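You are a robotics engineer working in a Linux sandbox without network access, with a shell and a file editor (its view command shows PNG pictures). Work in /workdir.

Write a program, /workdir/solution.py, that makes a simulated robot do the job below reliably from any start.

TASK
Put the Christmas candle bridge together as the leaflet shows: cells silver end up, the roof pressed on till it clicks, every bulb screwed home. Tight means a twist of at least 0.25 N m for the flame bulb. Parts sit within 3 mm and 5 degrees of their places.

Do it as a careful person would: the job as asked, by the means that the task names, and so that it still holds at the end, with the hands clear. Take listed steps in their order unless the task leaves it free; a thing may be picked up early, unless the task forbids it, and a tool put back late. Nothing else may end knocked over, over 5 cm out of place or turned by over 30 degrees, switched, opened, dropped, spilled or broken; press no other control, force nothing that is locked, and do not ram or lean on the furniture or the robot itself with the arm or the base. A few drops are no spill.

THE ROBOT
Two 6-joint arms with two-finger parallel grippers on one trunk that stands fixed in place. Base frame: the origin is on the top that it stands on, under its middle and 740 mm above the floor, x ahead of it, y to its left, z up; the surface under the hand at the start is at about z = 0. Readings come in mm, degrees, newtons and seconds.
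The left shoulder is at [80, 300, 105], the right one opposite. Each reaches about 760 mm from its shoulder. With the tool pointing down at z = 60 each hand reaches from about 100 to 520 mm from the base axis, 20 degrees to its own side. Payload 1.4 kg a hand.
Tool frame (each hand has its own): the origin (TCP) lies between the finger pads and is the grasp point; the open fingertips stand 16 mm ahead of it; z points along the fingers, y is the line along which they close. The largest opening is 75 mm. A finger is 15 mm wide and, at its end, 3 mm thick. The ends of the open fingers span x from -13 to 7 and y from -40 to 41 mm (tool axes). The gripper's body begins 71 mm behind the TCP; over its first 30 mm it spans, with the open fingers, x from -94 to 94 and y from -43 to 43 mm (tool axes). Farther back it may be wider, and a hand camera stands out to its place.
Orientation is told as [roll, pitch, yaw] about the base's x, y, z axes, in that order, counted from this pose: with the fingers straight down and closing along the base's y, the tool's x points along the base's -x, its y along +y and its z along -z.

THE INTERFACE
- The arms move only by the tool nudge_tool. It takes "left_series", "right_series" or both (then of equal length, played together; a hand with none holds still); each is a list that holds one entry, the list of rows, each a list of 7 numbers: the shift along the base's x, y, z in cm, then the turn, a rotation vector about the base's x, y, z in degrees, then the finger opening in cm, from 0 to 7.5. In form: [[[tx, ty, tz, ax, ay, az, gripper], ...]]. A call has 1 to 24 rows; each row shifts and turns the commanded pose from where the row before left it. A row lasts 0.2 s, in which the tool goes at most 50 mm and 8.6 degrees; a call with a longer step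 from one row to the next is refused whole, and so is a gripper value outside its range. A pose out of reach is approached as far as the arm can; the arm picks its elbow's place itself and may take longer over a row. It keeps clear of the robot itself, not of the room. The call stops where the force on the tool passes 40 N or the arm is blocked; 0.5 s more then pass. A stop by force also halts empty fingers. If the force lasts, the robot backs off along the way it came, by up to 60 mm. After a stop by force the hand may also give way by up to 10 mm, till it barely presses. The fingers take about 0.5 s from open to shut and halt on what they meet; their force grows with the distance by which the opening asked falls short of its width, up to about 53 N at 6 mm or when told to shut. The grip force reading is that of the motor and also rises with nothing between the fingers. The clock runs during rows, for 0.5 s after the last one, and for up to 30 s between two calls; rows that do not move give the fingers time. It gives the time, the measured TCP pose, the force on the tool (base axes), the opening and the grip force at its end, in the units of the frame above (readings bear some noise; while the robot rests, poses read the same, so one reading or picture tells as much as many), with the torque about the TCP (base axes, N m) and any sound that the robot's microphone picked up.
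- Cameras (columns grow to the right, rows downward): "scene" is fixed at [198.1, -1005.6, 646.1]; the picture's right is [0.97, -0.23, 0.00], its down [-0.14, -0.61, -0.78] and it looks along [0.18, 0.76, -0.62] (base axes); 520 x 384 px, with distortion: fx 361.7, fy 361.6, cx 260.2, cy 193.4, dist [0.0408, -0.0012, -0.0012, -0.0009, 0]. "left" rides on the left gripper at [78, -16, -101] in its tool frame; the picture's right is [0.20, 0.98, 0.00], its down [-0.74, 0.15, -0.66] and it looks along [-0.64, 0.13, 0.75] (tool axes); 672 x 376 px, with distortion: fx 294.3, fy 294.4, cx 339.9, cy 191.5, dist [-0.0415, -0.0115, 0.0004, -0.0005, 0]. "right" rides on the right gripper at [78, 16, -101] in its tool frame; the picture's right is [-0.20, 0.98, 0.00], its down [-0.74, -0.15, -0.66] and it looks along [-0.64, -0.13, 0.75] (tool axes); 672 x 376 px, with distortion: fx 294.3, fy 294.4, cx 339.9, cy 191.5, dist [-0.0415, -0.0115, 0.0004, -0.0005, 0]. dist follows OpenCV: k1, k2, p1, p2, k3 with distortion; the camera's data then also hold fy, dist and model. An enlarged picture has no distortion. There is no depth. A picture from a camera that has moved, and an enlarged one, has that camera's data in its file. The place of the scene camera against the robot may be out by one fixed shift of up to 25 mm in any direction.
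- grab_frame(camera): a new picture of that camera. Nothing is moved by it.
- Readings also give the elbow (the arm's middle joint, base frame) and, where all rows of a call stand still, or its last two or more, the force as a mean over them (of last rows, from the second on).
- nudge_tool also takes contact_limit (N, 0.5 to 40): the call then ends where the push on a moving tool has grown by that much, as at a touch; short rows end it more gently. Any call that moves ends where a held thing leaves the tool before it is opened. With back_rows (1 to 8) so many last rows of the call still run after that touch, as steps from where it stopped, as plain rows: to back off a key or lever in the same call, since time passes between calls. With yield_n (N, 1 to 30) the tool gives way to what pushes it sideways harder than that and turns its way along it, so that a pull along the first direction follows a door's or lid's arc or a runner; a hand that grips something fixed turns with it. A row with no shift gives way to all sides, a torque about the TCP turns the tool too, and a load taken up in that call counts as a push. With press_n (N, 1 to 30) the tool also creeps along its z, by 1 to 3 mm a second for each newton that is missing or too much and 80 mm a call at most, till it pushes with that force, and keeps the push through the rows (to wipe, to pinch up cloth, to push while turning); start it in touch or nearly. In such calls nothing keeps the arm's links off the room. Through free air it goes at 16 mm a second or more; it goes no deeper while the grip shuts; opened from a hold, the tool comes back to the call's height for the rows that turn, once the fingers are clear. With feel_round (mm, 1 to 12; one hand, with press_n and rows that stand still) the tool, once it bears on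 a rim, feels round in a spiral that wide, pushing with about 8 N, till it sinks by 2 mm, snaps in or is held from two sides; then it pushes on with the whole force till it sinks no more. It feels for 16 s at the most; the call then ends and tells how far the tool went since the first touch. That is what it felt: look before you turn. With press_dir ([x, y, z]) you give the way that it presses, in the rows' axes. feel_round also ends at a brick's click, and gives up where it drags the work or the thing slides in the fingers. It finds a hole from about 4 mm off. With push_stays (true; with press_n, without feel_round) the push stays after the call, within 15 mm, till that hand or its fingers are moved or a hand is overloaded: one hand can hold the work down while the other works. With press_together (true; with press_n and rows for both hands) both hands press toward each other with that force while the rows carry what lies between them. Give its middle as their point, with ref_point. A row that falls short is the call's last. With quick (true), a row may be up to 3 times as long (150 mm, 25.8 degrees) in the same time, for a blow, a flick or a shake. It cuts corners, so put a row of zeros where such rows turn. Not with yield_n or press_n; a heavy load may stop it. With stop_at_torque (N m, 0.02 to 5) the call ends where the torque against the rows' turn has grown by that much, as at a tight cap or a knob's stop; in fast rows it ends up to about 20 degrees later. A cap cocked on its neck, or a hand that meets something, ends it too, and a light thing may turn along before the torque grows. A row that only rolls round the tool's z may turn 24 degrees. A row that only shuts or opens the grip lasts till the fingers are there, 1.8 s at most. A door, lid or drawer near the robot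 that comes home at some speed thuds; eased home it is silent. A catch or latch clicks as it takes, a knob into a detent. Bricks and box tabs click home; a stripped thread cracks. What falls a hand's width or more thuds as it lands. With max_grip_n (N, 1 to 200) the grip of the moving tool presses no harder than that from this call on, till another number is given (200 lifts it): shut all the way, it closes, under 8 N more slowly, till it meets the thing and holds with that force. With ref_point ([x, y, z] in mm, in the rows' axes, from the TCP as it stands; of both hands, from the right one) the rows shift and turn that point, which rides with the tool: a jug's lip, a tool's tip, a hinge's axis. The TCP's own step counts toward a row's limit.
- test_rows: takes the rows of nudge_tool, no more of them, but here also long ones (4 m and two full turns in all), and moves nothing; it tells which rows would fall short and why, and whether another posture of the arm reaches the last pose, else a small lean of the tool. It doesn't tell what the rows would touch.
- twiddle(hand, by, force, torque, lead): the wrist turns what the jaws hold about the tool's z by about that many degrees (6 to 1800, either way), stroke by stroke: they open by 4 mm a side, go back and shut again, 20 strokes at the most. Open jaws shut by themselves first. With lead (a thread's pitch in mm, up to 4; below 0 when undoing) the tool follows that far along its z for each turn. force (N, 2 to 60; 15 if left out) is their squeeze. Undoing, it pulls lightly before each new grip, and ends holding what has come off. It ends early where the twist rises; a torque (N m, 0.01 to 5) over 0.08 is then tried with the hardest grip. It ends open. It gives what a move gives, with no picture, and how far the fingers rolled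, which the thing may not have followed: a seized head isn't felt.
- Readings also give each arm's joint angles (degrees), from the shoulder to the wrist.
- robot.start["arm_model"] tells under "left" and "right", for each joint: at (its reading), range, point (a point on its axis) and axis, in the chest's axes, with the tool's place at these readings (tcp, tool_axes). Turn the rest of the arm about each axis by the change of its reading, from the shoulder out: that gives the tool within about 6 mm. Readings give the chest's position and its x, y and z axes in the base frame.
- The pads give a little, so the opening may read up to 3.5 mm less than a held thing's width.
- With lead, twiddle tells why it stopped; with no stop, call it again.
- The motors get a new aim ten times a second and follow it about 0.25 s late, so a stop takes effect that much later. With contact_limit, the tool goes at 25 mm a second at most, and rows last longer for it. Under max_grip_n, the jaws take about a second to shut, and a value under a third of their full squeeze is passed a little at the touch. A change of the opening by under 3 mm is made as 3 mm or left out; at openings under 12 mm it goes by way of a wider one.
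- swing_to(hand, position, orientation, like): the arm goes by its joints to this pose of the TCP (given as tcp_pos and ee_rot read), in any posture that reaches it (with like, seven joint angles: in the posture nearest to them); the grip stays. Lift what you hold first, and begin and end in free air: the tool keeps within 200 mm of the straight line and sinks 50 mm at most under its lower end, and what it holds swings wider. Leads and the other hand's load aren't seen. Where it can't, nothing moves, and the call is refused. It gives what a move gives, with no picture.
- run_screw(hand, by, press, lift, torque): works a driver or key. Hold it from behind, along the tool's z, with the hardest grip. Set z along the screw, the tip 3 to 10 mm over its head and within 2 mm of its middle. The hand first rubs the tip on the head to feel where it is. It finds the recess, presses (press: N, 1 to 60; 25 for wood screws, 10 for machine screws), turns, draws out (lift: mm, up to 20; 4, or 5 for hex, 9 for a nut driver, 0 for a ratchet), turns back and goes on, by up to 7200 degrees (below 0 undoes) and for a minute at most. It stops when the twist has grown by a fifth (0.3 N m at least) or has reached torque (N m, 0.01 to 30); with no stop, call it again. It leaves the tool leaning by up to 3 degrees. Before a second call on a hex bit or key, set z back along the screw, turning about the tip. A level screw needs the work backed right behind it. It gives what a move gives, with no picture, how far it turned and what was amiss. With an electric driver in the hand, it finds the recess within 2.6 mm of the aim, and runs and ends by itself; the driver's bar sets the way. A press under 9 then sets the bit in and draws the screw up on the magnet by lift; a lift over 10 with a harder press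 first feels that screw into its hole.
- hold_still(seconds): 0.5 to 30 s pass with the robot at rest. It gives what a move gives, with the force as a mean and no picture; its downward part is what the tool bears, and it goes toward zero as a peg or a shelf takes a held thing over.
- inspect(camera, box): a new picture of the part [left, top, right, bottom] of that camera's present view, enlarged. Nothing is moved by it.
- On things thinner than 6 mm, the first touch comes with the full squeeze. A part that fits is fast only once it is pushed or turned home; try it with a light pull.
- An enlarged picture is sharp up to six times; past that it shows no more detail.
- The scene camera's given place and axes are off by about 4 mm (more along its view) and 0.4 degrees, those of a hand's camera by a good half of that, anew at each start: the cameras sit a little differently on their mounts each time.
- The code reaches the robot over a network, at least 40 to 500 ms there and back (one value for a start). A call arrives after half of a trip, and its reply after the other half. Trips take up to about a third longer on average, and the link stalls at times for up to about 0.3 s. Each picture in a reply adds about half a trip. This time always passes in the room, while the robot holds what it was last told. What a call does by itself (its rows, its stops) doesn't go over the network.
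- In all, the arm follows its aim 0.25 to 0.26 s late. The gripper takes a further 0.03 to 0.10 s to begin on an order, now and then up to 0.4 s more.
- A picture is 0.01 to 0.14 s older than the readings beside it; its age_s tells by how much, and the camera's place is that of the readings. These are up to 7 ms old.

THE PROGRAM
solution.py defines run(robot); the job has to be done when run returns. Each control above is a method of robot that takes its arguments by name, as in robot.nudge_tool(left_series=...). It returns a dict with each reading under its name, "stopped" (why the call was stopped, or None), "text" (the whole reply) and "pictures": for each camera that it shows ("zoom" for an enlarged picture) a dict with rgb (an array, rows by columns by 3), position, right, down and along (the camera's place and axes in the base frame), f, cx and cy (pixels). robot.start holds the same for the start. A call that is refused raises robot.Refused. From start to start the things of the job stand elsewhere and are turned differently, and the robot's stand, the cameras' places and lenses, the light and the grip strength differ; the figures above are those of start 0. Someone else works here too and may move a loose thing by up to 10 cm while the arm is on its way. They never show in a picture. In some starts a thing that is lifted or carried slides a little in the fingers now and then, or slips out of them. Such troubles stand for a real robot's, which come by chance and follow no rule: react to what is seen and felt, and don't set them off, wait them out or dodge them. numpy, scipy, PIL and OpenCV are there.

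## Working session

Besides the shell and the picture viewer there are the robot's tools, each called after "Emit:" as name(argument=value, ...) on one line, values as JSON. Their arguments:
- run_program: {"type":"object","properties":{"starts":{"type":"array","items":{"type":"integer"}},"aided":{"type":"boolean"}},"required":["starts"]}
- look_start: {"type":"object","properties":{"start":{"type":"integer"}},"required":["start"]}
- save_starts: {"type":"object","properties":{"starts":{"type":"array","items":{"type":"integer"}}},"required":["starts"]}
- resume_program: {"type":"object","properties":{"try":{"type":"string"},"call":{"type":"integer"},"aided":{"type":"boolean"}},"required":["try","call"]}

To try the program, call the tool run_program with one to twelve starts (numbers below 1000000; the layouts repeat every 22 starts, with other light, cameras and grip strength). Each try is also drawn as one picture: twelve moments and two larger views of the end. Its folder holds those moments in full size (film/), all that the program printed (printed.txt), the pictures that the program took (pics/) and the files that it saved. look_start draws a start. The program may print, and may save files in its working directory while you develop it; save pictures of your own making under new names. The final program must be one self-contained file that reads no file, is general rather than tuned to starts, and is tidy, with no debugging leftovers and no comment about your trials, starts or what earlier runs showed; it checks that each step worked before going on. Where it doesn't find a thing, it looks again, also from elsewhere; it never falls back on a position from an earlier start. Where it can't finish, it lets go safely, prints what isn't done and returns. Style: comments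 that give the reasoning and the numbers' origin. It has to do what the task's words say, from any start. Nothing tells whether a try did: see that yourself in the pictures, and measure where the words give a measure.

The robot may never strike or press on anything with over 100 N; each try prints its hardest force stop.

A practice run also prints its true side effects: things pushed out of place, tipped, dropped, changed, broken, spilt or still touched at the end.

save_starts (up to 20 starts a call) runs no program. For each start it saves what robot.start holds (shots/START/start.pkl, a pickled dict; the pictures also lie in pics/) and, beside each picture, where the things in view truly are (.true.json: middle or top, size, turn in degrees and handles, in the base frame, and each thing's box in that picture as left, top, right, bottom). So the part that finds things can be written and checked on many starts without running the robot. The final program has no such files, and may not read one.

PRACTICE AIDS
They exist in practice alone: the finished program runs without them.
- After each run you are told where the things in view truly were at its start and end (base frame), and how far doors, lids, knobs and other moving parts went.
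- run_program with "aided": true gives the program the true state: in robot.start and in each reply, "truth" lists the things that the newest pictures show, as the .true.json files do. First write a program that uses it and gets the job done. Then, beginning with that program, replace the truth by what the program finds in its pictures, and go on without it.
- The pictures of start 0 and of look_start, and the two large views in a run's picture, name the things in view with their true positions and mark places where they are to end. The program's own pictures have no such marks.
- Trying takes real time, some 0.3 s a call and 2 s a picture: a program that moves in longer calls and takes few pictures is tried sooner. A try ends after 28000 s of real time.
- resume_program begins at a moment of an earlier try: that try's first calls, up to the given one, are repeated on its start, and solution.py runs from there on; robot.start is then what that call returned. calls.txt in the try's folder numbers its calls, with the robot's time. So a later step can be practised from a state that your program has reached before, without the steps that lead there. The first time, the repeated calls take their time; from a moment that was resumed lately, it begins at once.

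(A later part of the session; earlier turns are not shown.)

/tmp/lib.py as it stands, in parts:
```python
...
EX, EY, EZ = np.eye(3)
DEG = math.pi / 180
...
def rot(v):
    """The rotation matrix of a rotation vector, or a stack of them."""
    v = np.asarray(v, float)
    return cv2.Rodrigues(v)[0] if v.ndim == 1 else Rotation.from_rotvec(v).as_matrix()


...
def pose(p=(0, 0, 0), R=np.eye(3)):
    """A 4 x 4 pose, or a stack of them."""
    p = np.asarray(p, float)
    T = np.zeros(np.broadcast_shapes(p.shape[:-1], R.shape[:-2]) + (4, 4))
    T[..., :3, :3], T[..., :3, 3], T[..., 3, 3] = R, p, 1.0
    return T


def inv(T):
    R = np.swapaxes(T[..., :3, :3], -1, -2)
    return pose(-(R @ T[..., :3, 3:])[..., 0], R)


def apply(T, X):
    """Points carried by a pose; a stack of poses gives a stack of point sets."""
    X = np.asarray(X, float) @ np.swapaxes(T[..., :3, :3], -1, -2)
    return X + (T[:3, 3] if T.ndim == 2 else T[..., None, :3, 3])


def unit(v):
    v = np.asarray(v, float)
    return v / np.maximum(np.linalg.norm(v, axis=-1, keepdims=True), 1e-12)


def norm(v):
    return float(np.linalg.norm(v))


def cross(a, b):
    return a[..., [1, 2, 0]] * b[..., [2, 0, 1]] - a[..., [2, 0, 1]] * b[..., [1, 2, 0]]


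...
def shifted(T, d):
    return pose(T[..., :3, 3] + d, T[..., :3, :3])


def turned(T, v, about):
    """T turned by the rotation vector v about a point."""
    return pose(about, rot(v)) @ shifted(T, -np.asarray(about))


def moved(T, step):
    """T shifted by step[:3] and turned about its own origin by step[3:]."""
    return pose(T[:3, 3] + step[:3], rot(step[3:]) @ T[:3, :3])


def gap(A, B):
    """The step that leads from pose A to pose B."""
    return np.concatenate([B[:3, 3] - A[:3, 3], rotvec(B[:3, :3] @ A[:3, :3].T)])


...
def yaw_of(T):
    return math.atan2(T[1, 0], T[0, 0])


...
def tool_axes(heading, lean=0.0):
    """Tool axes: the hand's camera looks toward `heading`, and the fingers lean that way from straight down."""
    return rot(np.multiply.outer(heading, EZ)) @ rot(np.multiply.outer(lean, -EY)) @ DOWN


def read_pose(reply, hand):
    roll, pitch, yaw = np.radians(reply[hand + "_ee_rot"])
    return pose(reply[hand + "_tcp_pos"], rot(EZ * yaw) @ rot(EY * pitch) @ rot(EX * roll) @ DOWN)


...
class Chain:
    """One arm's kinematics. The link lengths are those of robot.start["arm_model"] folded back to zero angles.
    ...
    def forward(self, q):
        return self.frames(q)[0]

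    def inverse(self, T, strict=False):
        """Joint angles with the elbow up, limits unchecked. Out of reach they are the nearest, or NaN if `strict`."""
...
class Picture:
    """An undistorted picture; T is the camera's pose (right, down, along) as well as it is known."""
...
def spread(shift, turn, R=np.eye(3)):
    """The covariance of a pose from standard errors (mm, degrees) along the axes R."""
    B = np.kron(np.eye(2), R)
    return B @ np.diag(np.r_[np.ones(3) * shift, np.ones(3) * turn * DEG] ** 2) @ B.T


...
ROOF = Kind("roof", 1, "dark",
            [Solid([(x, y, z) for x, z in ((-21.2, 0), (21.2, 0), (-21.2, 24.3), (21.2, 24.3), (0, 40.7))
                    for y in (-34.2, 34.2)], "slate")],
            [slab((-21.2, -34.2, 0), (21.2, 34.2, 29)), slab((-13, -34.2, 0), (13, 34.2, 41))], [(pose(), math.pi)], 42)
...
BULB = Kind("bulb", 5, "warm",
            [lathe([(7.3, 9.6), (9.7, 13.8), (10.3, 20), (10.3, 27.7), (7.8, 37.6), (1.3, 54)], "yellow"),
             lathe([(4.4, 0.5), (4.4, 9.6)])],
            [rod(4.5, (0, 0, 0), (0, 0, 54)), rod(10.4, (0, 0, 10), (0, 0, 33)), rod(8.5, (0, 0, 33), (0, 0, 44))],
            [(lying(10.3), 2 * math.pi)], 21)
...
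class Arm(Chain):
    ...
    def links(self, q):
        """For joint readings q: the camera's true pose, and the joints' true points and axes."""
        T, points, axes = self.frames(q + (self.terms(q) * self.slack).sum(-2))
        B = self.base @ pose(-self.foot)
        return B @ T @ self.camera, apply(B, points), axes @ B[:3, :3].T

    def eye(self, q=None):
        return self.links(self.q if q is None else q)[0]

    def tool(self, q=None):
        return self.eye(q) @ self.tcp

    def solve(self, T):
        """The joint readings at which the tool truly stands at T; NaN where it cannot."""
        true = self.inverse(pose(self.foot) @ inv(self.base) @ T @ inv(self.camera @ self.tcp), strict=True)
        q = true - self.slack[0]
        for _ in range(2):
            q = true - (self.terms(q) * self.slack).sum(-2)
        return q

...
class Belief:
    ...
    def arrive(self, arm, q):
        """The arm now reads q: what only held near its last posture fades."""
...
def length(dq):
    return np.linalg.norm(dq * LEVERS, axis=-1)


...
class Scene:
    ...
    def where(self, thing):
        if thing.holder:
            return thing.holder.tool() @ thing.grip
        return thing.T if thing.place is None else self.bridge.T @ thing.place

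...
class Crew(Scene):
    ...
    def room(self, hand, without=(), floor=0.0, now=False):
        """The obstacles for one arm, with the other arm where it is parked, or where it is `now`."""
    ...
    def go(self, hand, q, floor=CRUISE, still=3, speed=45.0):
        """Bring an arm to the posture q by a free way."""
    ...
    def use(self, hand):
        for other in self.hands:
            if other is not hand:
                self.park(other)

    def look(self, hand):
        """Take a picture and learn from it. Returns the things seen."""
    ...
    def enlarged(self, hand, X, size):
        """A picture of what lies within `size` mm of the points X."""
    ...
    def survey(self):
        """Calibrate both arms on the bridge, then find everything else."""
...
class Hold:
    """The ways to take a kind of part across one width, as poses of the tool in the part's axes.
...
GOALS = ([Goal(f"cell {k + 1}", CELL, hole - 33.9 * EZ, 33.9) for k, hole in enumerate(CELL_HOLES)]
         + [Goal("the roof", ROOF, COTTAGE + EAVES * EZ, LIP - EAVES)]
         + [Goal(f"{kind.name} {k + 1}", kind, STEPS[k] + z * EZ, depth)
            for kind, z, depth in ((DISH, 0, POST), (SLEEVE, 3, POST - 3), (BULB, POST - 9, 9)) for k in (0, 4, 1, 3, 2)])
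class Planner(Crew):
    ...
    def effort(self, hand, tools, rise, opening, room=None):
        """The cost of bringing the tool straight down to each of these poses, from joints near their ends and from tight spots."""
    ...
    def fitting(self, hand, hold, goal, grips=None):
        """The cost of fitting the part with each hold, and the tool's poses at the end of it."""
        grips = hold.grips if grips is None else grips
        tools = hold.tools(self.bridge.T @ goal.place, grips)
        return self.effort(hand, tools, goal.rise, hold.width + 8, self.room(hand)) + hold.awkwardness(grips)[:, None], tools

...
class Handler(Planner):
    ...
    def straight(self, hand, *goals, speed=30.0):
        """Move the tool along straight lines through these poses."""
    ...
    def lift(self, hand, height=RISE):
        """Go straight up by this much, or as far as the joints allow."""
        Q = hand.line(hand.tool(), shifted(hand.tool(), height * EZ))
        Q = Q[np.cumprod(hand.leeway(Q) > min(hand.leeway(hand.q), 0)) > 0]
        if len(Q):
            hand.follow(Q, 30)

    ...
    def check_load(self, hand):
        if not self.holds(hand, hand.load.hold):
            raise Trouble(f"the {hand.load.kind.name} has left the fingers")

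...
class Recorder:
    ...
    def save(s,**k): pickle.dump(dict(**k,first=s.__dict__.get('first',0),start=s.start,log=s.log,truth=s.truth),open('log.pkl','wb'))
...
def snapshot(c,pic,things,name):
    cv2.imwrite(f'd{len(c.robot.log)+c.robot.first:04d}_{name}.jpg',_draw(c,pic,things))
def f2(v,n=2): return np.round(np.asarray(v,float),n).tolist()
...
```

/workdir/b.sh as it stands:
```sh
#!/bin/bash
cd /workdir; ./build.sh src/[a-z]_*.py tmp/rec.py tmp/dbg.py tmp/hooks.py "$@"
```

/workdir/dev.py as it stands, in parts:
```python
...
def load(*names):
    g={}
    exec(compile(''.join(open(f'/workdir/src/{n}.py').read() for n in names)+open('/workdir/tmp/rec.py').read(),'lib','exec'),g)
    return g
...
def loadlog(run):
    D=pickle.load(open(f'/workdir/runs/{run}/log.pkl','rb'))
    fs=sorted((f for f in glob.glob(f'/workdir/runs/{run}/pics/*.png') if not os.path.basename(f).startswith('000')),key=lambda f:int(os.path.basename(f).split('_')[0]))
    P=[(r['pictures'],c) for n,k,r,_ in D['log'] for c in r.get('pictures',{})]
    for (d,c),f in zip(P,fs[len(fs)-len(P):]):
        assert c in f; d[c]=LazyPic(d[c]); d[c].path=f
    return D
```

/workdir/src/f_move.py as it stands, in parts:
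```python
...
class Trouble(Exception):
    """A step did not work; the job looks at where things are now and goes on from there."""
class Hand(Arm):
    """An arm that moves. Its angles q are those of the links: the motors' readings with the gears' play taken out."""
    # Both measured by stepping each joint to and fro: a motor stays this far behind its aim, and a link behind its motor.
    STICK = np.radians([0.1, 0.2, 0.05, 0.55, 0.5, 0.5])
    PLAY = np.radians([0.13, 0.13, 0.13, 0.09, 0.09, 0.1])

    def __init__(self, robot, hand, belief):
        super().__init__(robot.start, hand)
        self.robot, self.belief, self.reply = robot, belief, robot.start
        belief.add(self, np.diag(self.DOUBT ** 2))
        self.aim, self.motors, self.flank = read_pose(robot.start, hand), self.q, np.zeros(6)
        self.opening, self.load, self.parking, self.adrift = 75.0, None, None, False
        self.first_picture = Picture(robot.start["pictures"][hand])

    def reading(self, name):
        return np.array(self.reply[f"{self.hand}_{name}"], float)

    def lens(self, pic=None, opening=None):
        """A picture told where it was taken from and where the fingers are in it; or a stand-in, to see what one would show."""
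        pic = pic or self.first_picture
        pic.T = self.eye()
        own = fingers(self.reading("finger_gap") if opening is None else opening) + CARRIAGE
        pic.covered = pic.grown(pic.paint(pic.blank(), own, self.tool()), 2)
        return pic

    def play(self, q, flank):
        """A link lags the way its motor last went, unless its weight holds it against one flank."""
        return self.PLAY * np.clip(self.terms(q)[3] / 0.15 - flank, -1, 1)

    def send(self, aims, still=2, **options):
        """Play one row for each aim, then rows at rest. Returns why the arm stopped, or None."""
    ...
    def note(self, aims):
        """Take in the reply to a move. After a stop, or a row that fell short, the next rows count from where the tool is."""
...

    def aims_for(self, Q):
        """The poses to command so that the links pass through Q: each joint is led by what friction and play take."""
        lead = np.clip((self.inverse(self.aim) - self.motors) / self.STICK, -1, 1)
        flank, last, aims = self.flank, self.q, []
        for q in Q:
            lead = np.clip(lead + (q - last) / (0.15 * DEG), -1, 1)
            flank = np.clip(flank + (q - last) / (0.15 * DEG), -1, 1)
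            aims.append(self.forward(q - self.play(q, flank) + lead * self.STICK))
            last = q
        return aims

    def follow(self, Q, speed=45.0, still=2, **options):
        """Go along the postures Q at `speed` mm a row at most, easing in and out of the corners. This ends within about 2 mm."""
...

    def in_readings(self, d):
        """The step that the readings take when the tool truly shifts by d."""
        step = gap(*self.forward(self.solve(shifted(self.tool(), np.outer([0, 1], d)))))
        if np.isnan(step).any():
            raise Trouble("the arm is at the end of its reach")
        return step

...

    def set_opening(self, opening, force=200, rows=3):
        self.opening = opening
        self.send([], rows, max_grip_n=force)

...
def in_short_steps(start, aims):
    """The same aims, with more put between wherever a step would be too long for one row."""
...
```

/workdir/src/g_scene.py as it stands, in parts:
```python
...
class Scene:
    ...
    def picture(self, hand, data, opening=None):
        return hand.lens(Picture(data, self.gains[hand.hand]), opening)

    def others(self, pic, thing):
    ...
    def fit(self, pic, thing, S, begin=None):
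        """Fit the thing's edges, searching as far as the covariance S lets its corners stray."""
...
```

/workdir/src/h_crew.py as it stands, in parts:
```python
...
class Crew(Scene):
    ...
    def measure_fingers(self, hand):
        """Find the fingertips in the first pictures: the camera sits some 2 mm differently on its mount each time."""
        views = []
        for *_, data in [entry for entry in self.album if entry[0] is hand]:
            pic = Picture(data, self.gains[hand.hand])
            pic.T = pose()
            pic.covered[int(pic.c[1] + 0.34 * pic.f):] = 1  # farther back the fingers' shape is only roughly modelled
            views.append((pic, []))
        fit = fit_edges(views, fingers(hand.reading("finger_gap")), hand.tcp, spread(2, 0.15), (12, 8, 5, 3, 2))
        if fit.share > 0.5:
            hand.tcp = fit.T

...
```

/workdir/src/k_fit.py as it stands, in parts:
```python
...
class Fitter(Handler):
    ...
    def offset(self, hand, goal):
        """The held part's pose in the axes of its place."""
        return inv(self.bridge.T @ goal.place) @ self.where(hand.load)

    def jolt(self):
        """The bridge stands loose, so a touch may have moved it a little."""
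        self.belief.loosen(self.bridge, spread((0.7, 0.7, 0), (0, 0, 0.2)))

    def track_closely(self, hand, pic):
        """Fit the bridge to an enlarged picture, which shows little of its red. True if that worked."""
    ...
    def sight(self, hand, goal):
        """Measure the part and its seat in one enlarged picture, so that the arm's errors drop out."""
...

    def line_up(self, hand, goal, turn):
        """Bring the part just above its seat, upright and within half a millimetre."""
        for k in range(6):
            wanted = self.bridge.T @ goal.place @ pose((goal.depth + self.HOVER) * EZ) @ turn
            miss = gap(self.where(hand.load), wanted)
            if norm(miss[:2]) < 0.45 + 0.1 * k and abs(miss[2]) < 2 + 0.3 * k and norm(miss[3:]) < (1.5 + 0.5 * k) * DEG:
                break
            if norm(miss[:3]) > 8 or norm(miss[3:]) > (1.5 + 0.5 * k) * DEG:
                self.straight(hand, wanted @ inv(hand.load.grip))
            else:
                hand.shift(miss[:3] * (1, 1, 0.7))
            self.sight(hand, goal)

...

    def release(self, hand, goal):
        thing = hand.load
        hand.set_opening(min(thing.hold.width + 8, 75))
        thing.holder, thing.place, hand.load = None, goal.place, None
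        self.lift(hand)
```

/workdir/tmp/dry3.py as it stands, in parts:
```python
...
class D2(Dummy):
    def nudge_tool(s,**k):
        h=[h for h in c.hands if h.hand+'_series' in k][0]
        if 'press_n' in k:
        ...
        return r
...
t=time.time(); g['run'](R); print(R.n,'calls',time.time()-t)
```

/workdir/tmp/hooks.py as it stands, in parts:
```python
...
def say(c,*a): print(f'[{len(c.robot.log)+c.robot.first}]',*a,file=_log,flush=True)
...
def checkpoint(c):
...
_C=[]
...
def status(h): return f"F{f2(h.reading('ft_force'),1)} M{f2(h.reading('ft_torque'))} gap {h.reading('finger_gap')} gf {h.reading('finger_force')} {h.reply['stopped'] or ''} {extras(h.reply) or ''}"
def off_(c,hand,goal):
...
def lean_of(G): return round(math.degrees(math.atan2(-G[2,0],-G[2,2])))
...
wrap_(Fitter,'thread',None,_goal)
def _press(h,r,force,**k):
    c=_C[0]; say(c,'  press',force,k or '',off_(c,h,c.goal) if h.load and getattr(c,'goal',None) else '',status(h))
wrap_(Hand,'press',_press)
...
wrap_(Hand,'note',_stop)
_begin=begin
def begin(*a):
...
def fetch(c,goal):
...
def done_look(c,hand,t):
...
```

```bash
cd /workdir && cat > tmp/j4.py <<'E'
from dev import *
g=load('a_base','b_track'); globals().update({k:g[k] for k in 'pose inv gap read_pose shifted rot norm moved Chain'.split()})
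run,a,b=sys.argv[1],int(sys.argv[2]),int(sys.argv[3]); D=loadlog(run); L=D['log']; S=D['start']; first=D.get('first',0)
last=S
for i,(n,k,r,_) in enumerate(L,first+1):
    if n=='nudge_tool':
        h='left' if 'left_series' in k else 'right'; C=Chain(S,h); A=read_pose(last,h); T=A
        for row in k[h+'_series'][0]: T=moved(T,np.r_[np.array(row[:3])*10,np.radians(row[3:6])])
        if a<=i<=b:
            q0,q1,qc=(np.degrees(C.inverse(X)) for X in (A,read_pose(r,h),T))
            print(i,'P' if 'press_n' in k else 'Y' if 'yield_n' in k else ' ',len(k[h+'_series'][0]),'cmd',' '.join(f'{x:5.2f}' for x in qc-q0),' got',' '.join(f'{x:5.2f}' for x in q1-q0),' d',gap(A,read_pose(r,h))[:3].round(1),'F',r[h+'_ft_force'])
    if 'left_tcp_pos' in r: last=r
E
./py tmp/j4.py 023_start5 230 281
```

```text
230   24 cmd -70.31 -18.15 -2.29 17.94 15.92 76.24  got -70.07 -18.92 -2.47 17.90 15.92 75.20  d [ 189.4 -386.3  123.4] F [-1.1, 0.2, 0.8]
231   7 cmd -5.57  6.68  1.59  3.00  0.56 18.86  got -5.97  7.35  0.90  3.53  0.24 19.13  d [ -0.8 -32.8 -47.2] F [0.0, 0.0, 0.2]
234 Y 4 cmd  0.15  0.22  0.90 -1.08  0.00  0.16  got  0.14  0.19  0.86 -0.52 -0.02  0.15  d [-0.8  1.1 -4.9] F [-0.1, 0.5, 0.9]
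236 Y 3 cmd  0.17  0.54 -0.29 -0.21  0.00  0.17  got  0.18  0.40  0.09 -0.35  0.03  0.20  d [ 1.6  0.8 -2.7] F [-3.8, 0.7, -1.7]
238 Y 3 cmd  0.11  0.28 -0.40  0.15  0.00  0.11  got  0.13  0.23 -0.35  0.04 -0.01  0.11  d [1.5 0.6 0.2] F [-3.2, 0.0, -0.5]
240 P 3 cmd  0.00  0.00  0.00  0.00  0.00  0.00  got -0.05  0.07  1.07 -1.05  0.01 -0.03  d [ 0.1 -0.4 -5.1] F [0.5, -0.1, 1.2]
242   3 cmd  0.00  0.29 -2.87  3.55 -0.00  0.00  got  0.04  0.14 -2.69  2.98 -0.03  0.13  d [-1.8  0.7 11. ] F [-2.8, 0.2, -2.0]
244   4 cmd -0.20 -1.51  2.91 -4.28 -0.63 -1.92  got -0.03 -1.15  3.06 -3.94 -0.03 -0.75  d [ 3.6 -0.8 -6.6] F [3.2, 0.1, 0.6]
246 Y 3 cmd -0.04 -0.62  0.53  0.09 -0.00 -0.04  got -0.05 -0.58  0.52  0.05 -0.00 -0.06  d [-2.6  0.1  1. ] F [3.5, -0.2, 1.1]
248 P 3 cmd  0.00  0.00  0.00  0.00  0.00  0.00  got  0.05 -0.47  1.36 -1.08 -0.03  0.01  d [-1.   0.6 -3.3] F [2.4, 0.3, 6.5]
250   3 cmd  0.14  0.23 -2.01  2.82 -0.01  0.33  got  0.09  0.14 -1.35  1.72 -0.02 -0.00  d [-1.7  0.9  5.1] F [-3.0, 0.9, -2.2]
252 Y 3 cmd  0.00  0.59 -0.61  0.02  0.00  0.00  got -0.06  0.46 -0.79  0.21 -0.02 -0.08  d [ 2.3 -0.7  0.9] F [-3.2, 0.3, -2.0]
254 P 3 cmd  0.00  0.00  0.00  0.00  0.00  0.00  got -0.04  0.05  1.12 -0.68 -0.02 -0.03  d [-1.6  0.1 -5.3] F [1.6, -0.1, 4.2]
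256   3 cmd  0.00  0.41 -3.39  3.70 -0.00  0.00  got  0.01  0.19 -2.79  2.71  0.02  0.03  d [-0.4  0.1 11.2] F [-3.8, 1.1, -2.5]
258   3 cmd -0.13 -0.40  2.20 -3.70 -0.61 -0.12  got -0.01  0.05  1.37 -2.69 -0.21 -0.07  d [ 6.1 -0.5 -6. ] F [1.1, 0.6, 0.7]
260 Y 3 cmd -0.07 -0.92  1.42 -0.51 -0.00 -0.07  got -0.15 -0.58  1.50 -0.55 -0.05 -0.16  d [-4.1 -0.1 -3.4] F [3.5, -0.2, 0.8]
262 P 3 cmd  0.00  0.00  0.00  0.00  0.00  0.00  got -0.25 -0.93  1.76 -1.64 -0.90 -0.85  d [-0.9  1.2 -2.2] F [2.2, -0.1, 6.0]
264   3 cmd -0.08  0.04 -1.58  2.07  0.00 -0.06  got -0.09 -0.00 -1.05  1.57 -0.00  0.11  d [-2.4 -0.1  4.5] F [-3.6, 0.6, -2.7]
266 Y 3 cmd -0.12  0.78 -0.93  0.12 -0.00 -0.13  got -0.06  0.66 -0.92  0.15 -0.02 -0.08  d [ 3.2 -0.9  0.4] F [-3.3, 0.1, -1.8]
268 Y 3 cmd -0.09  0.06  0.01 -0.10 -0.00 -0.10  got -0.07  0.10  0.06 -0.15  0.00  0.03  d [ 0.4 -0.5 -0.8] F [-3.1, 0.3, -2.3]
270 P 3 cmd  0.00  0.00  0.00  0.00  0.00  0.00  got  0.00 -0.02  0.94 -0.42 -0.01 -0.00  d [-2.   0.4 -4.1] F [2.3, 0.0, 6.9]
272   3 cmd  0.00  0.27 -3.06  3.53  0.00  0.01  got  0.01  0.40 -2.72  2.59  0.05 -0.04  d [-0.1 -0.1  9.6] F [-4.0, 0.3, -1.9]
274 Y 3 cmd -0.07  0.46  0.27 -0.74 -0.00 -0.07  got -0.10  0.44  0.04 -0.08 -0.03 -0.02  d [ 0.3 -0.6 -2.7] F [-1.4, 0.4, -0.5]
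276 Y 3 cmd -0.01  0.46 -0.16 -0.30 -0.00 -0.01  got -0.01  0.38  0.05 -0.44 -0.00 -0.01  d [ 1.8 -0.4 -2.4] F [-0.2, 0.1, 0.6]
278 P 3 cmd  0.00  0.00  0.00  0.00  0.00  0.00  got  0.58 -1.65  3.28 -2.83  0.52  0.41  d [-1.2  2.3 -5. ] F [0.0, -0.6, 4.1]
280   3 cmd  0.45 -1.10 -0.70  1.54  0.00  0.02  got  0.31 -1.04 -0.12  1.64 -0.13 -0.18  d [-6.7  3.4  6.2] F [0.3, -1.0, -1.9]
```

```bash
cd /workdir && cat > tmp/j5.py <<'E'
from dev import *
g=load('a_base','b_track'); globals().update({k:g[k] for k in 'pose inv gap read_pose shifted rot norm moved Chain'.split()})
for run in ['023_start0','023_start5','023_start13','023_start14']:
  D=loadlog(run); L=D['log']; S=D['start']
  for h in ('left','right'):
    last=S; C=Chain(S,h); calls=[]
    for n,k,r,_ in L:
        if n=='nudge_tool' and h+'_series' in k:
            A=read_pose(last,h); T=A; Ts=[A]
            for row in k[h+'_series'][0]: T=moved(T,np.r_[np.array(row[:3])*10,np.radians(row[3:6])]); Ts.append(T)
            Q=np.degrees(C.inverse(np.array(Ts))); still=not np.any(k[h+'_series'][0][-1][:6])
            calls.append((np.diff(Q,axis=0),np.degrees(C.inverse(read_pose(r,h)))-Q[0],'press_n' in k or bool(r['stopped']),still,'yield_n' in k))
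        if 'left_tcp_pos' in r: last=r
    if len(calls)<60: continue
    for mode in (True,False):
        B=np.arange(0,0.8,0.02)[:,None]; lag=np.zeros((len(B),6)); known=np.zeros(6,bool); E=[]; pst=True
        for dQ,got,bad,still,y in calls:
            l0=lag.copy(); k0=known.copy()
            for d in dQ: lag=np.clip(lag+d,-B,B)
            known|=np.abs(dQ.sum(0))>1.5
            if bad: known[:]=False
            elif still and pst and y==mode and np.abs(dQ.sum(0)).max()<12 and np.abs(dQ).max()>0: E.append(np.where(k0,dQ.sum(0)-(lag-l0)-got,np.nan))
            pst=still
        E=np.array(E); s=np.nanmean(np.abs(E),0); print(run,h,'yield' if mode else 'plain',np.isfinite(E[:,0]).sum(0),'half',B[s.argmin(0),0],'err',s.min(0),'err0',s[0])
E
./py tmp/j5.py 2>&1 | grep -v Warn
```

```text
023_start0 right yield [34 39 90 90 37 36] half [0.02 0.2  0.12 0.42 0.12 0.3 ] err [0.04 0.09 0.13 0.08 0.04 0.04] err0 [0.04 0.16 0.17 0.25 0.05 0.09]
023_start0 right plain [19 20 25 25 19 19] half [0.02 0.14 0.22 0.46 0.32 0.28] err [0.11 0.26 0.34 0.27 0.06 0.11] err0 [0.12 0.3  0.45 0.56 0.2  0.27]
023_start5 right yield [17 15 44 44 17 18] half [0.04 0.36 0.12 0.34 0.2  0.42] err [0.05 0.09 0.08 0.08 0.04 0.05] err0 [0.05 0.19 0.14 0.23 0.05 0.13]
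023_start5 right plain [ 9  9 14 14  9  9] half [0.04 0.16 0.12 0.32 0.3  0.42] err [0.11 0.22 0.27 0.34 0.08 0.14] err0 [0.13 0.27 0.36 0.58 0.22 0.31]
023_start13 right yield [39 39 87 87 47 42] half [0.02 0.14 0.12 0.36 0.12 0.72] err [0.04 0.08 0.12 0.09 0.04 0.06] err0 [0.05 0.15 0.16 0.24 0.05 0.12]
023_start13 right plain [19 19 26 26 19 19] half [0.04 0.22 0.18 0.34 0.5  0.34] err [0.11 0.16 0.3  0.24 0.08 0.13] err0 [0.12 0.29 0.34 0.51 0.36 0.4 ]
023_start14 left yield [26 32 50 50 26 26] half [0.02 0.2  0.14 0.44 0.64 0.4 ] err [0.03 0.12 0.16 0.11 0.04 0.04] err0 [0.04 0.27 0.25 0.38 0.04 0.09]
023_start14 left plain [11 11 12 12 11 11] half [0.14 0.16 0.26 0.4  0.4  0.3 ] err [0.24 0.28 0.24 0.34 0.16 0.21] err0 [0.27 0.38 0.47 0.61 0.36 0.4 ]
023_start14 right yield [18 22 45 45 20 18] half [0.   0.28 0.18 0.4  0.02 0.38] err [0.05 0.06 0.1  0.08 0.04 0.06] err0 [0.05 0.15 0.2  0.25 0.05 0.11]
023_start14 right plain [10 10 12 12 10 10] half [0.06 0.22 0.24 0.5  0.78 0.4 ] err [0.13 0.16 0.21 0.21 0.08 0.13] err0 [0.15 0.25 0.41 0.6  0.27 0.46]
```

```bash
cd /workdir
for s in 0 13 14; do echo == $s; grep -E "thread|press|taken" runs/023_start$s/dev.txt | awk '/thread|taken/ || /F\[[^]]*, ([4-9]|[1-9][0-9])\.[0-9]\]/' | sed -E 's/M\[[^]]*\]//; s/\{.the [^}]*\}//' | cut -c1-110; done
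```

```text
== 0
[59]   taken [0.2, 0.2, -1.3, -0.4, 0.9, 0.5] 82/96 F[1.0, -0.2, -2.8]  gap 12.6 gf 25.2  
[59] thread cell 1 lean 6
[95]   press 5 {'feel_round': 3} [0.2, -1.0, -31.2] tilt [-0.0, 2.0] F[-3.2, -1.7, 7.0]  gap 12.6 gf 25.3  
[96]   press 10  [-0.1, -1.2, -31.7] tilt [0.0, 2.1] F[-2.2, -0.6, 13.0]  gap 12.6 gf 25.8  
[111]   taken [-0.1, -0.2, -0.1, 0.3, 0.5, -0.3] 85/97 F[-0.9, -0.6, -1.4]  gap 12.9 gf 24.7  
[111] thread cell 2 lean 6
[149]   press 10  [-0.1, -0.1, -32.7] tilt [2.6, -0.9] F[0.1, 0.1, 15.1]  gap 12.9 gf 24.5  
[163]   taken [4.5, -0.1, 2.4, 0.4, 2.0, 0.2] 126/157 F[-5.3, 4.3, -0.4]  gap 42.8 gf 31.4  
[163] thread the roof lean 17
[190]   press 5  [0.1, 0.6, 1.5] tilt [1.3, 0.5] F[0.0, -0.4, 6.1]  gap 42.8 gf 31.3  
[198]   press 5 {'feel_round': 3} [0.4, 0.3, -4.9] tilt [-0.0, -2.7] F[0.3, 1.2, 4.2]  gap 42.8 gf 31.3 stoppe
[200]   press 12  [0.5, 0.3, -6.2] tilt [-0.1, -2.7] F[0.4, -0.1, 14.0]  gap 42.8 gf 52.6  
[201]   press 18  [0.0, 0.2, -7.3] tilt [-0.1, -2.7] F[-0.7, 0.0, 18.6]  gap 42.8 gf 52.2  {'heard': 'snap'}
[202]   press 24  [-0.8, 0.3, -8.3] tilt [-0.1, -2.8] F[-0.5, 0.6, 23.8]  gap 42.8 gf 52.5  
[203]   press 30  [-2.4, -0.3, -11.7] tilt [0.2, -2.7] F[-0.2, -1.0, 26.8]  gap 42.8 gf 52.3  
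[214]   taken [0.3, 0.0, -1.1, -0.2, 0.7, -0.1] 122/123 F[-0.3, 0.4, -1.6]  gap 41.1 gf 16.0  
[214] thread dish 1 lean 11
[234]   press 5  [-1.5, 1.0, 0.0] tilt [0.1, -0.9] F[2.1, 1.0, 7.8]  gap 41.1 gf 15.6  
[256]   taken [-4.6, -1.3, 1.8, -0.4, -0.3, 0.6] 82/97 F[0.3, 1.7, -0.5]  gap 41.5 gf 16.1  
[256] thread dish 5 lean 20
[264]   press 5  [-0.4, -1.0, -0.7] tilt [0.0, 0.7] F[1.4, 0.5, 8.1]  gap 41.5 gf 16.2  
[275]   press 5  [-1.5, -1.5, -0.7] tilt [1.1, 1.6] F[2.2, 0.8, 8.5]  gap 41.5 gf 15.6  
[295]   press 5 {'feel_round': 3} [-0.7, 0.4, -1.9] tilt [0.2, -0.2] F[1.3, 0.7, 5.3]  gap 41.5 gf 15.6  
[306]   press 5  [-0.6, -0.8, -1.2] tilt [0.8, 0.0] F[1.5, 1.0, 10.5]  gap 41.5 gf 15.9  
[324]   press 10  [1.1, 1.2, -65.5] tilt [1.6, 1.0] F[0.5, 1.1, 12.4]  gap 41.5 gf 16.0  
[336]   taken [0.4, -0.2, -1.1, -0.1, 2.1, -0.1] 97/115 F[-1.0, -2.6, -1.9]  gap 41.1 gf 15.8  
[336] thread dish 3 lean 27
[344]   press 5  [-0.7, -0.1, -0.3] tilt [0.2, -0.0] F[1.8, -1.3, 6.5]  gap 41.1 gf 15.7  
[360]   press 5  [-1.3, -0.5, 0.1] tilt [-0.2, -0.0] F[0.9, -0.9, 9.2]  gap 41.1 gf 16.3  
[368]   press 5  [-2.8, -0.3, -0.4] tilt [-0.0, 0.1] F[1.2, -0.3, 8.3]  gap 41.1 gf 16.2  
[384]   press 5 {'feel_round': 3} [-2.9, 1.5, -1.7] tilt [-1.8, -1.1] F[3.3, -0.9, 8.1]  gap 41.1 gf 15.9  
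[392]   press 5  [-3.1, -0.0, -0.0] tilt [0.9, 0.3] F[1.7, 0.0, 7.8]  gap 41.1 gf 16.4  
[415]   taken [-0.4, 0.0, 0.7, -0.3, -2.2, -0.2] 119/125 F[-0.3, -0.9, -2.6]  gap 21.1 gf 10.7  
[415] thread sleeve 1 lean 33
[447]   taken [-0.4, 0.2, -0.7, -0.3, -0.7, -0.1] 121/122 F[-0.3, -0.5, -1.4]  gap 20.4 gf 14.7  
[447] thread sleeve 3 lean 34
== 13
[58]   taken [-1.4, 0.2, 1.4, -0.9, 1.5, 0.4] 88/99 F[0.8, 0.9, -0.1]  gap 13.0 gf 16.8  
[58] thread cell 1 lean 7
[96]   press 5 {'feel_round': 3} [-0.1, -0.5, -32.0] tilt [0.6, 1.2] F[-3.2, -0.7, 5.6]  gap 12.7 gf 26.3  
[97]   press 10  [-0.3, -0.4, -32.3] tilt [0.6, 1.3] F[-0.5, 0.4, 13.0]  gap 12.7 gf 26.2  
[110]   taken [-1.9, -0.8, 1.6, 0.6, 1.3, 0.2] 78/95 F[-0.7, 0.5, -1.6]  gap 12.7 gf 26.3  
[110] thread cell 2 lean 6
[146]   press 5 {'feel_round': 3} [-0.5, -0.1, -31.2] tilt [-0.1, 1.1] F[-3.9, -1.3, 6.0]  gap 12.7 gf 25.9  
[147]   press 10  [-0.5, -0.2, -31.5] tilt [-0.0, 1.2] F[-0.8, -1.1, 11.1]  gap 12.7 gf 25.9  
[162]   taken [-4.4, -0.2, 0.0, -0.2, -1.9, -0.4] 134/142 F[-3.1, 5.1, -1.5]  gap 42.7 gf 27.6  
[162] thread the roof lean 18
[200]   press 12  [-0.2, 1.5, -8.6] tilt [0.6, 0.6] F[-2.5, -1.2, 16.0]  gap 42.5 gf 54.8  
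[201]   press 18  [-0.2, 1.5, -8.8] tilt [0.6, 0.6] F[-0.3, -1.0, 19.9]  gap 42.5 gf 55.2  
[202]   press 24  [-0.9, 1.3, -9.7] tilt [0.6, 0.6] F[0.8, -2.1, 23.3]  gap 42.5 gf 55.0  
[203]   press 30  [-2.2, 0.9, -12.3] tilt [1.0, 0.7] F[4.5, -1.1, 28.1]  gap 42.5 gf 55.2  
[216]   taken [0.4, -0.0, -0.9, 0.1, 3.2, -0.2] 99/120 F[0.4, -0.6, -2.1]  gap 40.3 gf 16.3  
[216] thread dish 1 lean 13
[225]   press 5  [0.6, -0.2, 1.8] tilt [-0.4, -0.3] F[2.7, -0.8, 6.0]  gap 40.3 gf 16.8  
[260]   press 10  [0.3, 0.9, -66.6] tilt [-1.3, 0.8] F[1.2, -2.4, 12.2]  gap 40.3 gf 17.0  
[275]   taken [-0.4, -0.0, -0.9, 0.1, 2.2, 0.1] 97/115 F[0.9, 1.7, -0.8]  gap 40.8 gf 16.4  
[275] thread dish 5 lean 22
[283]   press 5  [-0.2, 0.2, 0.8] tilt [-0.0, -0.3] F[3.7, 3.0, 6.8]  gap 40.8 gf 16.4  
[310]   taken [-0.6, -0.1, -0.9, -0.1, 1.6, 0.0] 96/109 F[-3.5, -6.4, -2.9]  gap 40.3 gf 16.7  
[310] thread dish 3 lean 32
[324]   press 5  [-1.0, 1.2, -1.0] tilt [1.0, -0.2] F[1.0, 0.1, 5.7]  gap 40.3 gf 16.2  
[334]   press 5  [-2.9, -1.2, -0.5] tilt [1.2, -0.4] F[2.8, 1.1, 9.0]  gap 39.8 gf 16.5  
[348]   press 5  [-1.3, -0.1, -0.4] tilt [-0.0, 0.2] F[2.3, -0.2, 5.8]  gap 39.6 gf 16.1  
[359]   press 10  [0.9, 1.1, -67.2] tilt [0.5, 0.3] F[-0.1, -0.7, 13.4]  gap 39.8 gf 16.8  
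[371]   taken [-2.8, -0.1, -2.5, -0.1, -0.1, 0.0] 115/115 F[1.8, 0.9, -1.6]  gap 19.7 gf 16.6  
[371] thread sleeve 1 lean 35
[405]   taken [0.1, 0.2, -1.4, -0.5, 0.2, -0.1] 138/138 F[-0.9, 1.1, -2.0]  gap 19.7 gf 16.7  
[405] thread sleeve 3 lean 55
[416]   press 5  [0.4, 3.9, -0.3] tilt [-0.9, -1.2] F[1.0, -2.5, 6.3]  gap 19.7 gf 16.4  
[436]   press 5  [0.3, 3.7, -0.4] tilt [-0.2, -0.9] F[0.4, -1.7, 8.5]  gap 19.7 gf 16.9  
[443]   press 10  [1.3, 6.0, -63.7] tilt [-1.7, -3.8] F[-2.5, -6.0, 11.7]  gap 19.7 gf 17.2  
== 14
[143]   taken [-0.2, -0.1, 2.1, -0.7, 1.9, -0.1] 92/106 F[0.7, 2.6, 0.2]  gap 13.0 gf 16.4  
[143] thread cell 1 lean 12
[198]   taken [0.5, -0.4, 2.2, -0.3, 0.9, 0.2] 85/107 F[-0.1, -0.1, -2.3]  gap 12.7 gf 22.5  
[198] thread cell 2 lean 11
[218]   press 5  [-1.5, -1.7, 0.6] tilt [0.8, 0.7] F[2.1, 3.3, 7.2]  gap 12.7 gf 22.3  
[226]   press 5  [-2.2, -2.4, 0.4] tilt [1.2, 1.3] F[2.1, 2.7, 9.0]  gap 12.7 gf 22.1  
[237]   press 10  [-0.5, 0.3, -34.4] tilt [-1.5, -1.8] F[2.0, 1.6, 15.2]  gap 12.7 gf 22.4  
[249]   taken [-0.1, -0.2, -0.2, 0.6, 2.0, 0.3] 121/146 F[-0.7, 0.2, -1.6]  gap 42.6 gf 26.7  
[249] thread the roof lean 7
[285]   press 5  [-0.4, 0.4, 0.0] tilt [0.1, 1.2] F[0.5, 4.1, 10.9]  gap 42.6 gf 26.9  
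[295]   press 5 {'feel_round': 3} [0.6, -0.6, -5.2] tilt [-0.9, -1.6] F[2.0, 4.2, 6.1]  gap 42.6 gf 26.7  
[297]   press 12  [0.5, 0.4, -7.3] tilt [-1.0, -2.1] F[1.2, 2.8, 9.9]  gap 42.6 gf 44.3  {'heard': 'snap'}
[298]   press 18  [0.3, 0.5, -8.3] tilt [-1.1, -2.4] F[1.4, 3.3, 18.7]  gap 42.6 gf 44.4  
[299]   press 24  [-0.1, -0.1, -9.9] tilt [-1.1, -2.4] F[1.2, 1.4, 23.7]  gap 42.6 gf 44.7  
[300]   press 30  [-0.8, -1.0, -11.8] tilt [-1.3, -2.5] F[-0.4, 1.8, 28.4]  gap 42.6 gf 44.3  
[312]   taken [-0.5, -0.0, -2.4, 0.1, 1.1, -0.2] 116/116 F[-0.6, -0.9, -2.2]  gap 40.8 gf 16.3  
[312] thread dish 1 lean 16
[335]   taken [-0.9, 0.3, -1.0, 0.1, 1.7, 0.5] 97/114 F[-0.4, 0.8, -2.7]  gap 40.3 gf 16.3  
[335] thread dish 5 lean 22
[360]   press 5  [-2.9, 1.5, -0.3] tilt [0.4, -0.7] F[2.0, -1.9, 8.7]  gap 39.8 gf 16.8  
[368]   press 5  [-3.0, 1.2, 0.2] tilt [1.1, -1.0] F[3.3, -1.4, 7.2]  gap 39.8 gf 16.7  
[377]   press 10  [0.8, 1.0, -68.5] tilt [-0.4, 1.6] F[-4.4, 0.5, 9.8]  gap 39.8 gf 17.7  
[391]   taken [-1.2, 0.4, -1.8, 0.4, 1.5, 0.6] 95/111 F[0.0, -0.5, -2.7]  gap 41.1 gf 16.5  
[391] thread dish 3 lean 26
[401]   press 5  [-0.9, -0.1, -0.5] tilt [0.0, 0.1] F[2.2, -1.4, 6.7]  gap 41.1 gf 16.1  
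[413]   press 5  [-1.4, 1.6, -0.4] tilt [0.3, -0.1] F[2.3, -0.9, 9.1]  gap 41.1 gf 16.7  
[427]   press 5  [-0.6, 0.5, -0.7] tilt [0.3, 0.1] F[2.0, -0.5, 9.2]  gap 41.1 gf 16.5  
[447]   taken [-0.6, 0.2, -0.0, 0.5, -1.0, 0.4] 126/128 F[-0.2, 0.3, -2.0]  gap 20.3 gf 15.9  
[447] thread sleeve 1 lean 39
[462]   press 5  [0.8, -0.7, -0.7] tilt [-0.2, 0.6] F[2.3, -2.3, 7.4]  gap 20.3 gf 16.2  
[485]   taken [-0.1, 0.3, 0.1, -0.1, -0.4, 0.0] 123/125 F[0.2, 0.0, -1.4]  gap 21.1 gf 13.8  
[485] thread sleeve 3 lean 35
[517]   press 5  [-0.5, 0.6, -0.3] tilt [0.1, -0.7] F[0.2, -0.9, 8.8]  gap 21.1 gf 14.3  
```

```bash
cd /workdir && python3 - <<'E'
import re
p='src/f_move.py'; s=open(p).read()
s=s.replace("STICK = np.radians([0.1, 0.2, 0.05, 0.55, 0.5, 0.5])","STICK = np.radians([0.04, 0.2, 0.17, 0.39, 0.35, 0.35])")
s=s.replace('''        self.first_picture = Picture(robot.start["pictures"][hand])
''','''        self.first_picture = Picture(robot.start["pictures"][hand])
        self.mount = pose((78.2, 16.2 * self.sign, -100.6), self.camera[:3, :3])  # as the pictures' data have it
        self.bias = (self.aim @ self.mount - self.first_picture.given)[:3, 3]
''')
s=s.replace('''    def aims_for(self, Q):''','''    def note_picture(self, pic):
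        """Now and then an arm creeps on by a millimetre or two after its move; a picture tells the readings of its own moment."""
        self.motors = self.inverse(shifted(pic.given, self.bias) @ inv(self.mount))
        self.belief.arrive(self, self.motors + self.play(self.motors, self.flank))

    def aims_for(self, Q):''')
a=s.index("    def in_readings(self, d):"); b=s.index("    def set_opening(")
s=s[:a]+'''    def turn_joints(self, dq):
        """Add a small turn of the joints to the aim as it is. Calls that may yield run more smoothly, and scatter half as much."""
        T = self.forward(np.linspace(self.motors, self.motors + dq, int(length(dq) / 5) + 2))
        stop = self.send([moved(self.aim, gap(T[0], row)) for row in T[1:]], yield_n=30)
        if stop:
            raise Trouble(f"the {self.hand} hand was stopped: {stop}")

    def shift(self, X, d):
        """Shift the point X, which rides with the tool, by d. The wrist rests: it sticks for 3 mm whenever it turns back."""
        _, points, axes = self.links(self.q)
        self.turn_joints(np.r_[np.linalg.solve(cross(axes[:3], X - points[:3]).T, d), 0, 0, 0])

    def settle(self, goal, within):
        """Shift until the point between the pads is where the goal puts it."""
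        for _ in range(4):
            now = self.tool()[:3, 3]
            if norm(goal[:3, 3] - now) < within:
                break
            self.shift(now, goal[:3, 3] - now)

    def swing(self, T, height):
        """The shoulder's turn that lifts the pose T by this height, and where that leaves it.

        The work is about level with the shoulder, so this is nearly straight up, and no other joint's sticking bends the way."""
        _, points, axes = self.links(self.q)
        turn = height / cross(axes[1], T[:3, 3] - points[1])[2]
        return turn * np.eye(6)[1], turned(T, axes[1] * turn, points[1])

    def downward(self):
        """Straight down, as the readings have it."""
        return (self.forward(self.q)[:3, :3] @ self.tool()[:3, :3].T @ -EZ).tolist()

    def press(self, force, rows=4):
        """Creep down, by about a third of a millimetre for each row and newton, until the tool pushes with this force."""
        way, before = np.array(self.downward()), read_pose(self.reply, self.hand)
        self.reply = self.robot.nudge_tool(**{self.hand + "_series": [[[0] * 6 + [self.opening / 10]] * rows]},
                                           press_n=force, press_dir=way.tolist())
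        went = gap(before, read_pose(self.reply, self.hand))[:3] @ way
        self.note([shifted(self.aim, way * (went + force / 4 * (not self.adrift)))])
        self.adrift = True
        return went

'''+s[b:]
open(p,'w').write(s)

p='src/g_scene.py'; s=open(p).read()
s=s.replace('''        return hand.lens(Picture(data, self.gains[hand.hand]), opening)
''','''        pic = Picture(data, self.gains[hand.hand])
        hand.note_picture(pic)
        return hand.lens(pic, opening)
''')
open(p,'w').write(s)

p='src/k_fit.py'; s=open(p).read()
a=s.index("    def line_up("); b=s.index("    def release(")
s=s[:a]+'''    def line_up(self, hand, goal, farther):
        """Bring the part just above its seat: upright, and so that the shoulder's turn lands it within half a millimetre.

        It is taken to be `farther` from the camera than it looks. Returns its pose."""
        for k in range(9):
            T = self.where(hand.load)
            T = shifted(T, farther * unit(T[:3, 3] - hand.eye()[:3, 3]))
            mouth = self.bridge.T @ goal.place @ pose(goal.depth * EZ)
            period = math.pi if goal.kind is ROOF else 1e-6
            mouth = mouth @ pose(R=rot(EZ * period * round(yaw_of(inv(mouth) @ T) / period)))
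            height = T[2, 3] - mouth[2, 3]
            landing, hover = gap(hand.swing(T, -height)[1], mouth), hand.swing(mouth, self.HOVER)[1]
            upright = norm(landing[3:]) < (1.6 + 0.3 * k) * DEG
            if k == 8 or upright and norm(landing[:2]) < 0.3 + 0.05 * k and 0.5 < height < 2 * self.HOVER:
                return T
            if not upright or norm(gap(T, hover)[:3]) > 10:
                self.straight(hand, hover @ inv(T) @ hand.tool())
            else:
                hand.shift(T[:3, 3], gap(T, hover)[:3])
            self.sight(hand, goal)

    def enter(self, hand, goal, farther):
        """Lower the lined-up part to 4 mm below its seat's mouth; the soft arm then leans on a rim with about 8 N."""
        T = self.line_up(hand, goal, farther)
        mouth = apply(self.bridge.T @ goal.place, goal.depth * EZ)
        hand.turn_joints(hand.swing(T, mouth[2] - 4.5 - T[2, 3])[0])
        hand.press(5)
        self.jolt()
        self.sight(hand, goal)
        return self.offset(hand, goal)[2, 3] - goal.depth

    def thread(self, hand, goal):
        """Bring the held part to its seat, and a few millimetres onto or into it."""
        thing, farther = hand.load, 0.0
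        cost, tools = self.fitting(hand, thing.hold, goal, inv(thing.grip)[None])
        self.go(hand, hand.solve(shifted(tools[0, cost[0].argmin()], goal.rise * EZ)))
        self.check_load(hand)
        self.look(hand)
        self.sight(hand, goal)
        for _ in range(8):
            height = self.enter(hand, goal, farther)
            if height < -3:
                return
            # It stands on the rim, so its height is known, and with that how far along the camera's ray it is.
            T = self.where(thing)
            farther = np.clip(0.8 * height / unit(hand.eye()[:3, 3] - T[:3, 3])[2], -3, 3)
            hand.turn_joints(hand.swing(T, 5 + 1.5 * self.HOVER)[0])
            self.sight(hand, goal)
        raise Trouble(f"the {thing.kind.name} does not go in")

    def push_home(self, hand, force):
        for _ in range(4):
            left = self.offset(hand, self.goal)[2, 3]
            if hand.press(force, int(np.clip(3 * left / force + 3, 4, 24))) < 1.5 or self.offset(hand, self.goal)[2, 3] < 1:
                break

'''+s[b:]
open(p,'w').write(s)

p='tmp/hooks.py'; s=open(p).read()
s=s.replace("def _press(h,r,force,**k):\n    c=_C[0]; say(c,'  press',force,k or '',","def _press(h,r,force,*k):\n    c=_C[0]; say(c,'  press',force,k or '',round(r,1),")
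s=s.replace("_begin=begin","def _tj(h,r,dq):\n    c=_C[0]\n    if h.load and getattr(c,'goal',None) and not dq[2]: say(c,'  swing',off_(c,h,c.goal),status(h))\nwrap_(Hand,'turn_joints',_tj)\n_begin=begin")
open(p,'w').write(s)
E
cat > tmp/m6.py <<'E'

SCREW=Hold(20.6,24,[(tool_axes(0.0,l*DEG),(0.5,0,9)) for l in np.arange(0,46,5.0)],25,0)
def runs_(ok):
    best=(0,0)
    for i in range(len(ok)):
        n=0
        while n<len(ok) and ok[(i+n)%len(ok)]: n+=1
        best=max(best,(n,i))
    return best
def twist(hand,X,deg,per=6,**k):
    T=hand.tool(); n=math.ceil(abs(deg)/per)
    Q=hand.solve(np.array([turned(T,-EZ*deg*DEG*i/n,X) for i in range(1,n+1)]))
    A=hand.forward(Q); A0=hand.forward(hand.solve(T)); aims=[moved(hand.aim,gap(A0,a)) for a in A]
    z0=hand.tool()[2,3]
    stop=hand.send(in_short_steps(hand.aim,aims),2,**k)
    if 'press_n' in k: hand.adrift=True
    say(_C[0],'  twist',deg,'got',f2(gap(T,hand.tool())*[1,1,1,57.3,57.3,57.3],1),'z',round(hand.tool()[2,3],1),status(hand),'mean',hand.reply.get(hand.hand+'_mean force'))
    return stop
def bulb_fit(c,hand,t,T):
    t.T=T; pic=c.enlarged(hand,apply(T,t.kind.centre),t.kind.radius+14); c.track_closely(hand,pic)
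    pl,t.place=t.place,None; fit=c.fit(pic,t,spread(3,5)); t.T=fit.T; snapshot(c,pic,[t,c.bridge],'bulb'); t.place=pl; M=inv(c.where(t))@fit.T; say(c,'  bulb',fit.hits,fit.total,f2(M[:3,3],1),f2(np.degrees(M[:2,2]),1)); return fit.T
def bulb(c,goal):
    hand=fetch(c,goal); t=hand.load
    cost,tools=c.fitting(hand,t.hold,goal,inv(t.grip)[None]); c.goal=goal
    c.go(hand,hand.solve(shifted(tools[0,cost[0].argmin()],goal.rise*EZ))); c.look(hand); c.sight(hand,goal); say(c,'lean',lean_of(inv(t.grip)))
    checkpoint(c)
    c.enter(hand,goal,0); hand.press(5,8); c.sight(hand,goal)
    T=c.where(t); c.release(hand,goal); T=bulb_fit(c,hand,t,T); checkpoint(c)
    best=None
    for h in c.hands:
        cost=c.effort(h,SCREW.tools(T),20,30,c.room(h,[t])); R=[runs_(row<7) for row in cost]; say(c,h.hand,R)
        for i,(n,k) in enumerate(R):
            sc=min(n,13)-0.3*i+1.5*(h is hand)
            if best is None or sc>best[0]: best=(sc,h,i,min(n,13),k+(n-min(n,13))//2)
    _,hand,i,n,k=best; say(c,'screw',hand.hand,'lean',5*i,'n',n); c.use(hand); hand.opening=30
    def start(T): return SCREW.tools(pose(T[:3,3],T0[:3,:3]))[i,(k+n-1)%36]
    T0=pose(T[:3,3],rot(EZ*yaw_of(T))); c.go(hand,hand.solve(shifted(start(T),25*EZ))); c.look(hand); T=bulb_fit(c,hand,t,T)
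    for stroke in range(9):
        axis=apply(c.bridge.T@goal.place,0*EZ); G=start(pose((*axis[:2],T[2,3])))
        if stroke==0: c.straight(hand,G)
        hand.settle(G,1.0); hand.set_opening(0,25); say(c,' stroke',stroke,status(hand)); X=apply(hand.tool()@inv(SCREW.grips[i]),0*EZ); done=0
        for part in range(3):
            stop=twist(hand,X,(n-1)*10/3,press_n=3,press_dir=hand.downward(),stop_at_torque=0.3)
            if stop: break
        hand.set_opening(30); T=bulb_fit(c,hand,t,T)
        if stop: break
        axis=apply(c.bridge.T@goal.place,0*EZ); G=start(pose((*axis[:2],T[2,3]))); now=hand.tool(); a=gap(now,G)[5]%(2*math.pi)
        hand.follow(hand.solve(np.array([turned(G,-EZ*a*(1-s),axis) for s in np.linspace(0,1,20)])))
    c.lift(hand); checkpoint(c)
def run(robot):
    c=begin(robot,Fitter)
    try:
        c.survey(); checkpoint(c)
        for goal in (GOALS[13],GOALS[17],GOALS[0],GOALS[4],GOALS[9]):
          try:
            if goal.kind is BULB: bulb(c,goal); continue
            hand=fetch(c,goal); t=hand.load; c.thread(hand,goal); c.push_home(hand,8)
            c.release(hand,goal); done_look(c,hand,t); checkpoint(c)
          except Trouble:
            traceback.print_exc()
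            if any(h.load for h in c.hands): break
    except Exception: traceback.print_exc()
    c.robot.save()
E
./b.sh tmp/m6.py; cat tmp/dry3.py; ls states
```

```text
# dry run of the dev program from a saved survey, with perception stubbed: ./py tmp/dry3.py STATE extra.py CLASS
from rp import *
from dry import Dummy
g=prog(sys.argv[2]); globals().update({k:v for k,v in g.items() if k[0]!='_'})
class D2(Dummy):
    def nudge_tool(s,**k):
        h=[h for h in c.hands if h.hand+'_series' in k][0]
        if 'press_n' in k:
            d=4.0 if not(h.load and getattr(c,'goal',None)) else c.offset(h,c.goal)[2,3]
            s.T[h.hand]=shifted(s.T[h.hand],np.array(k['press_dir'])*d)
        r=super().nudge_tool(**k); r['t']=1
        if h.opening==0 and getattr(c,'w',0): r[h.hand+'_finger_gap']=c.w
        return r
R=D2(int(sys.argv[1])); rec=Recorder(R); rec.first=0; c=load_state(f'/workdir/states/s{sys.argv[1]}.pkl',rec,g[sys.argv[3]]); g['_C'][:]=[c]
for h in c.hands: h.adrift=False; h.aim=R.T[h.hand]=h.forward(h.q); h.motors=h.q; h.reply=R.r
c.fits={k.name:'' for k in PARTS+(BRIDGE,)}
Crew.survey=lambda c:None; Crew.look=lambda c,h:list(c.things); Handler.peer=lambda *a:True; Handler.watch=lambda *a:True; Fitter.track_closely=lambda *a:True; Handler.holds=lambda *a:True
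t0=Handler.take
def tk(c,hand,t,hold,*a): c.w=hold.width; t0(c,hand,t,hold,*a)
Handler.take=tk; g['snapshot']=lambda *a:None; g['checkpoint']=lambda c:None; g['begin']=lambda *a:c; rec.save=lambda **k:None
if len(sys.argv)>4: exec(sys.argv[4])
t=time.time(); g['run'](R); print(R.n,'calls',time.time()-t)
s0.pkl
s1.pkl
s10.pkl
s11.pkl
s12.pkl
s2.pkl
s20.pkl
s3.pkl
s4.pkl
s5.pkl
s7.pkl
s8.pkl
s9.pkl
```

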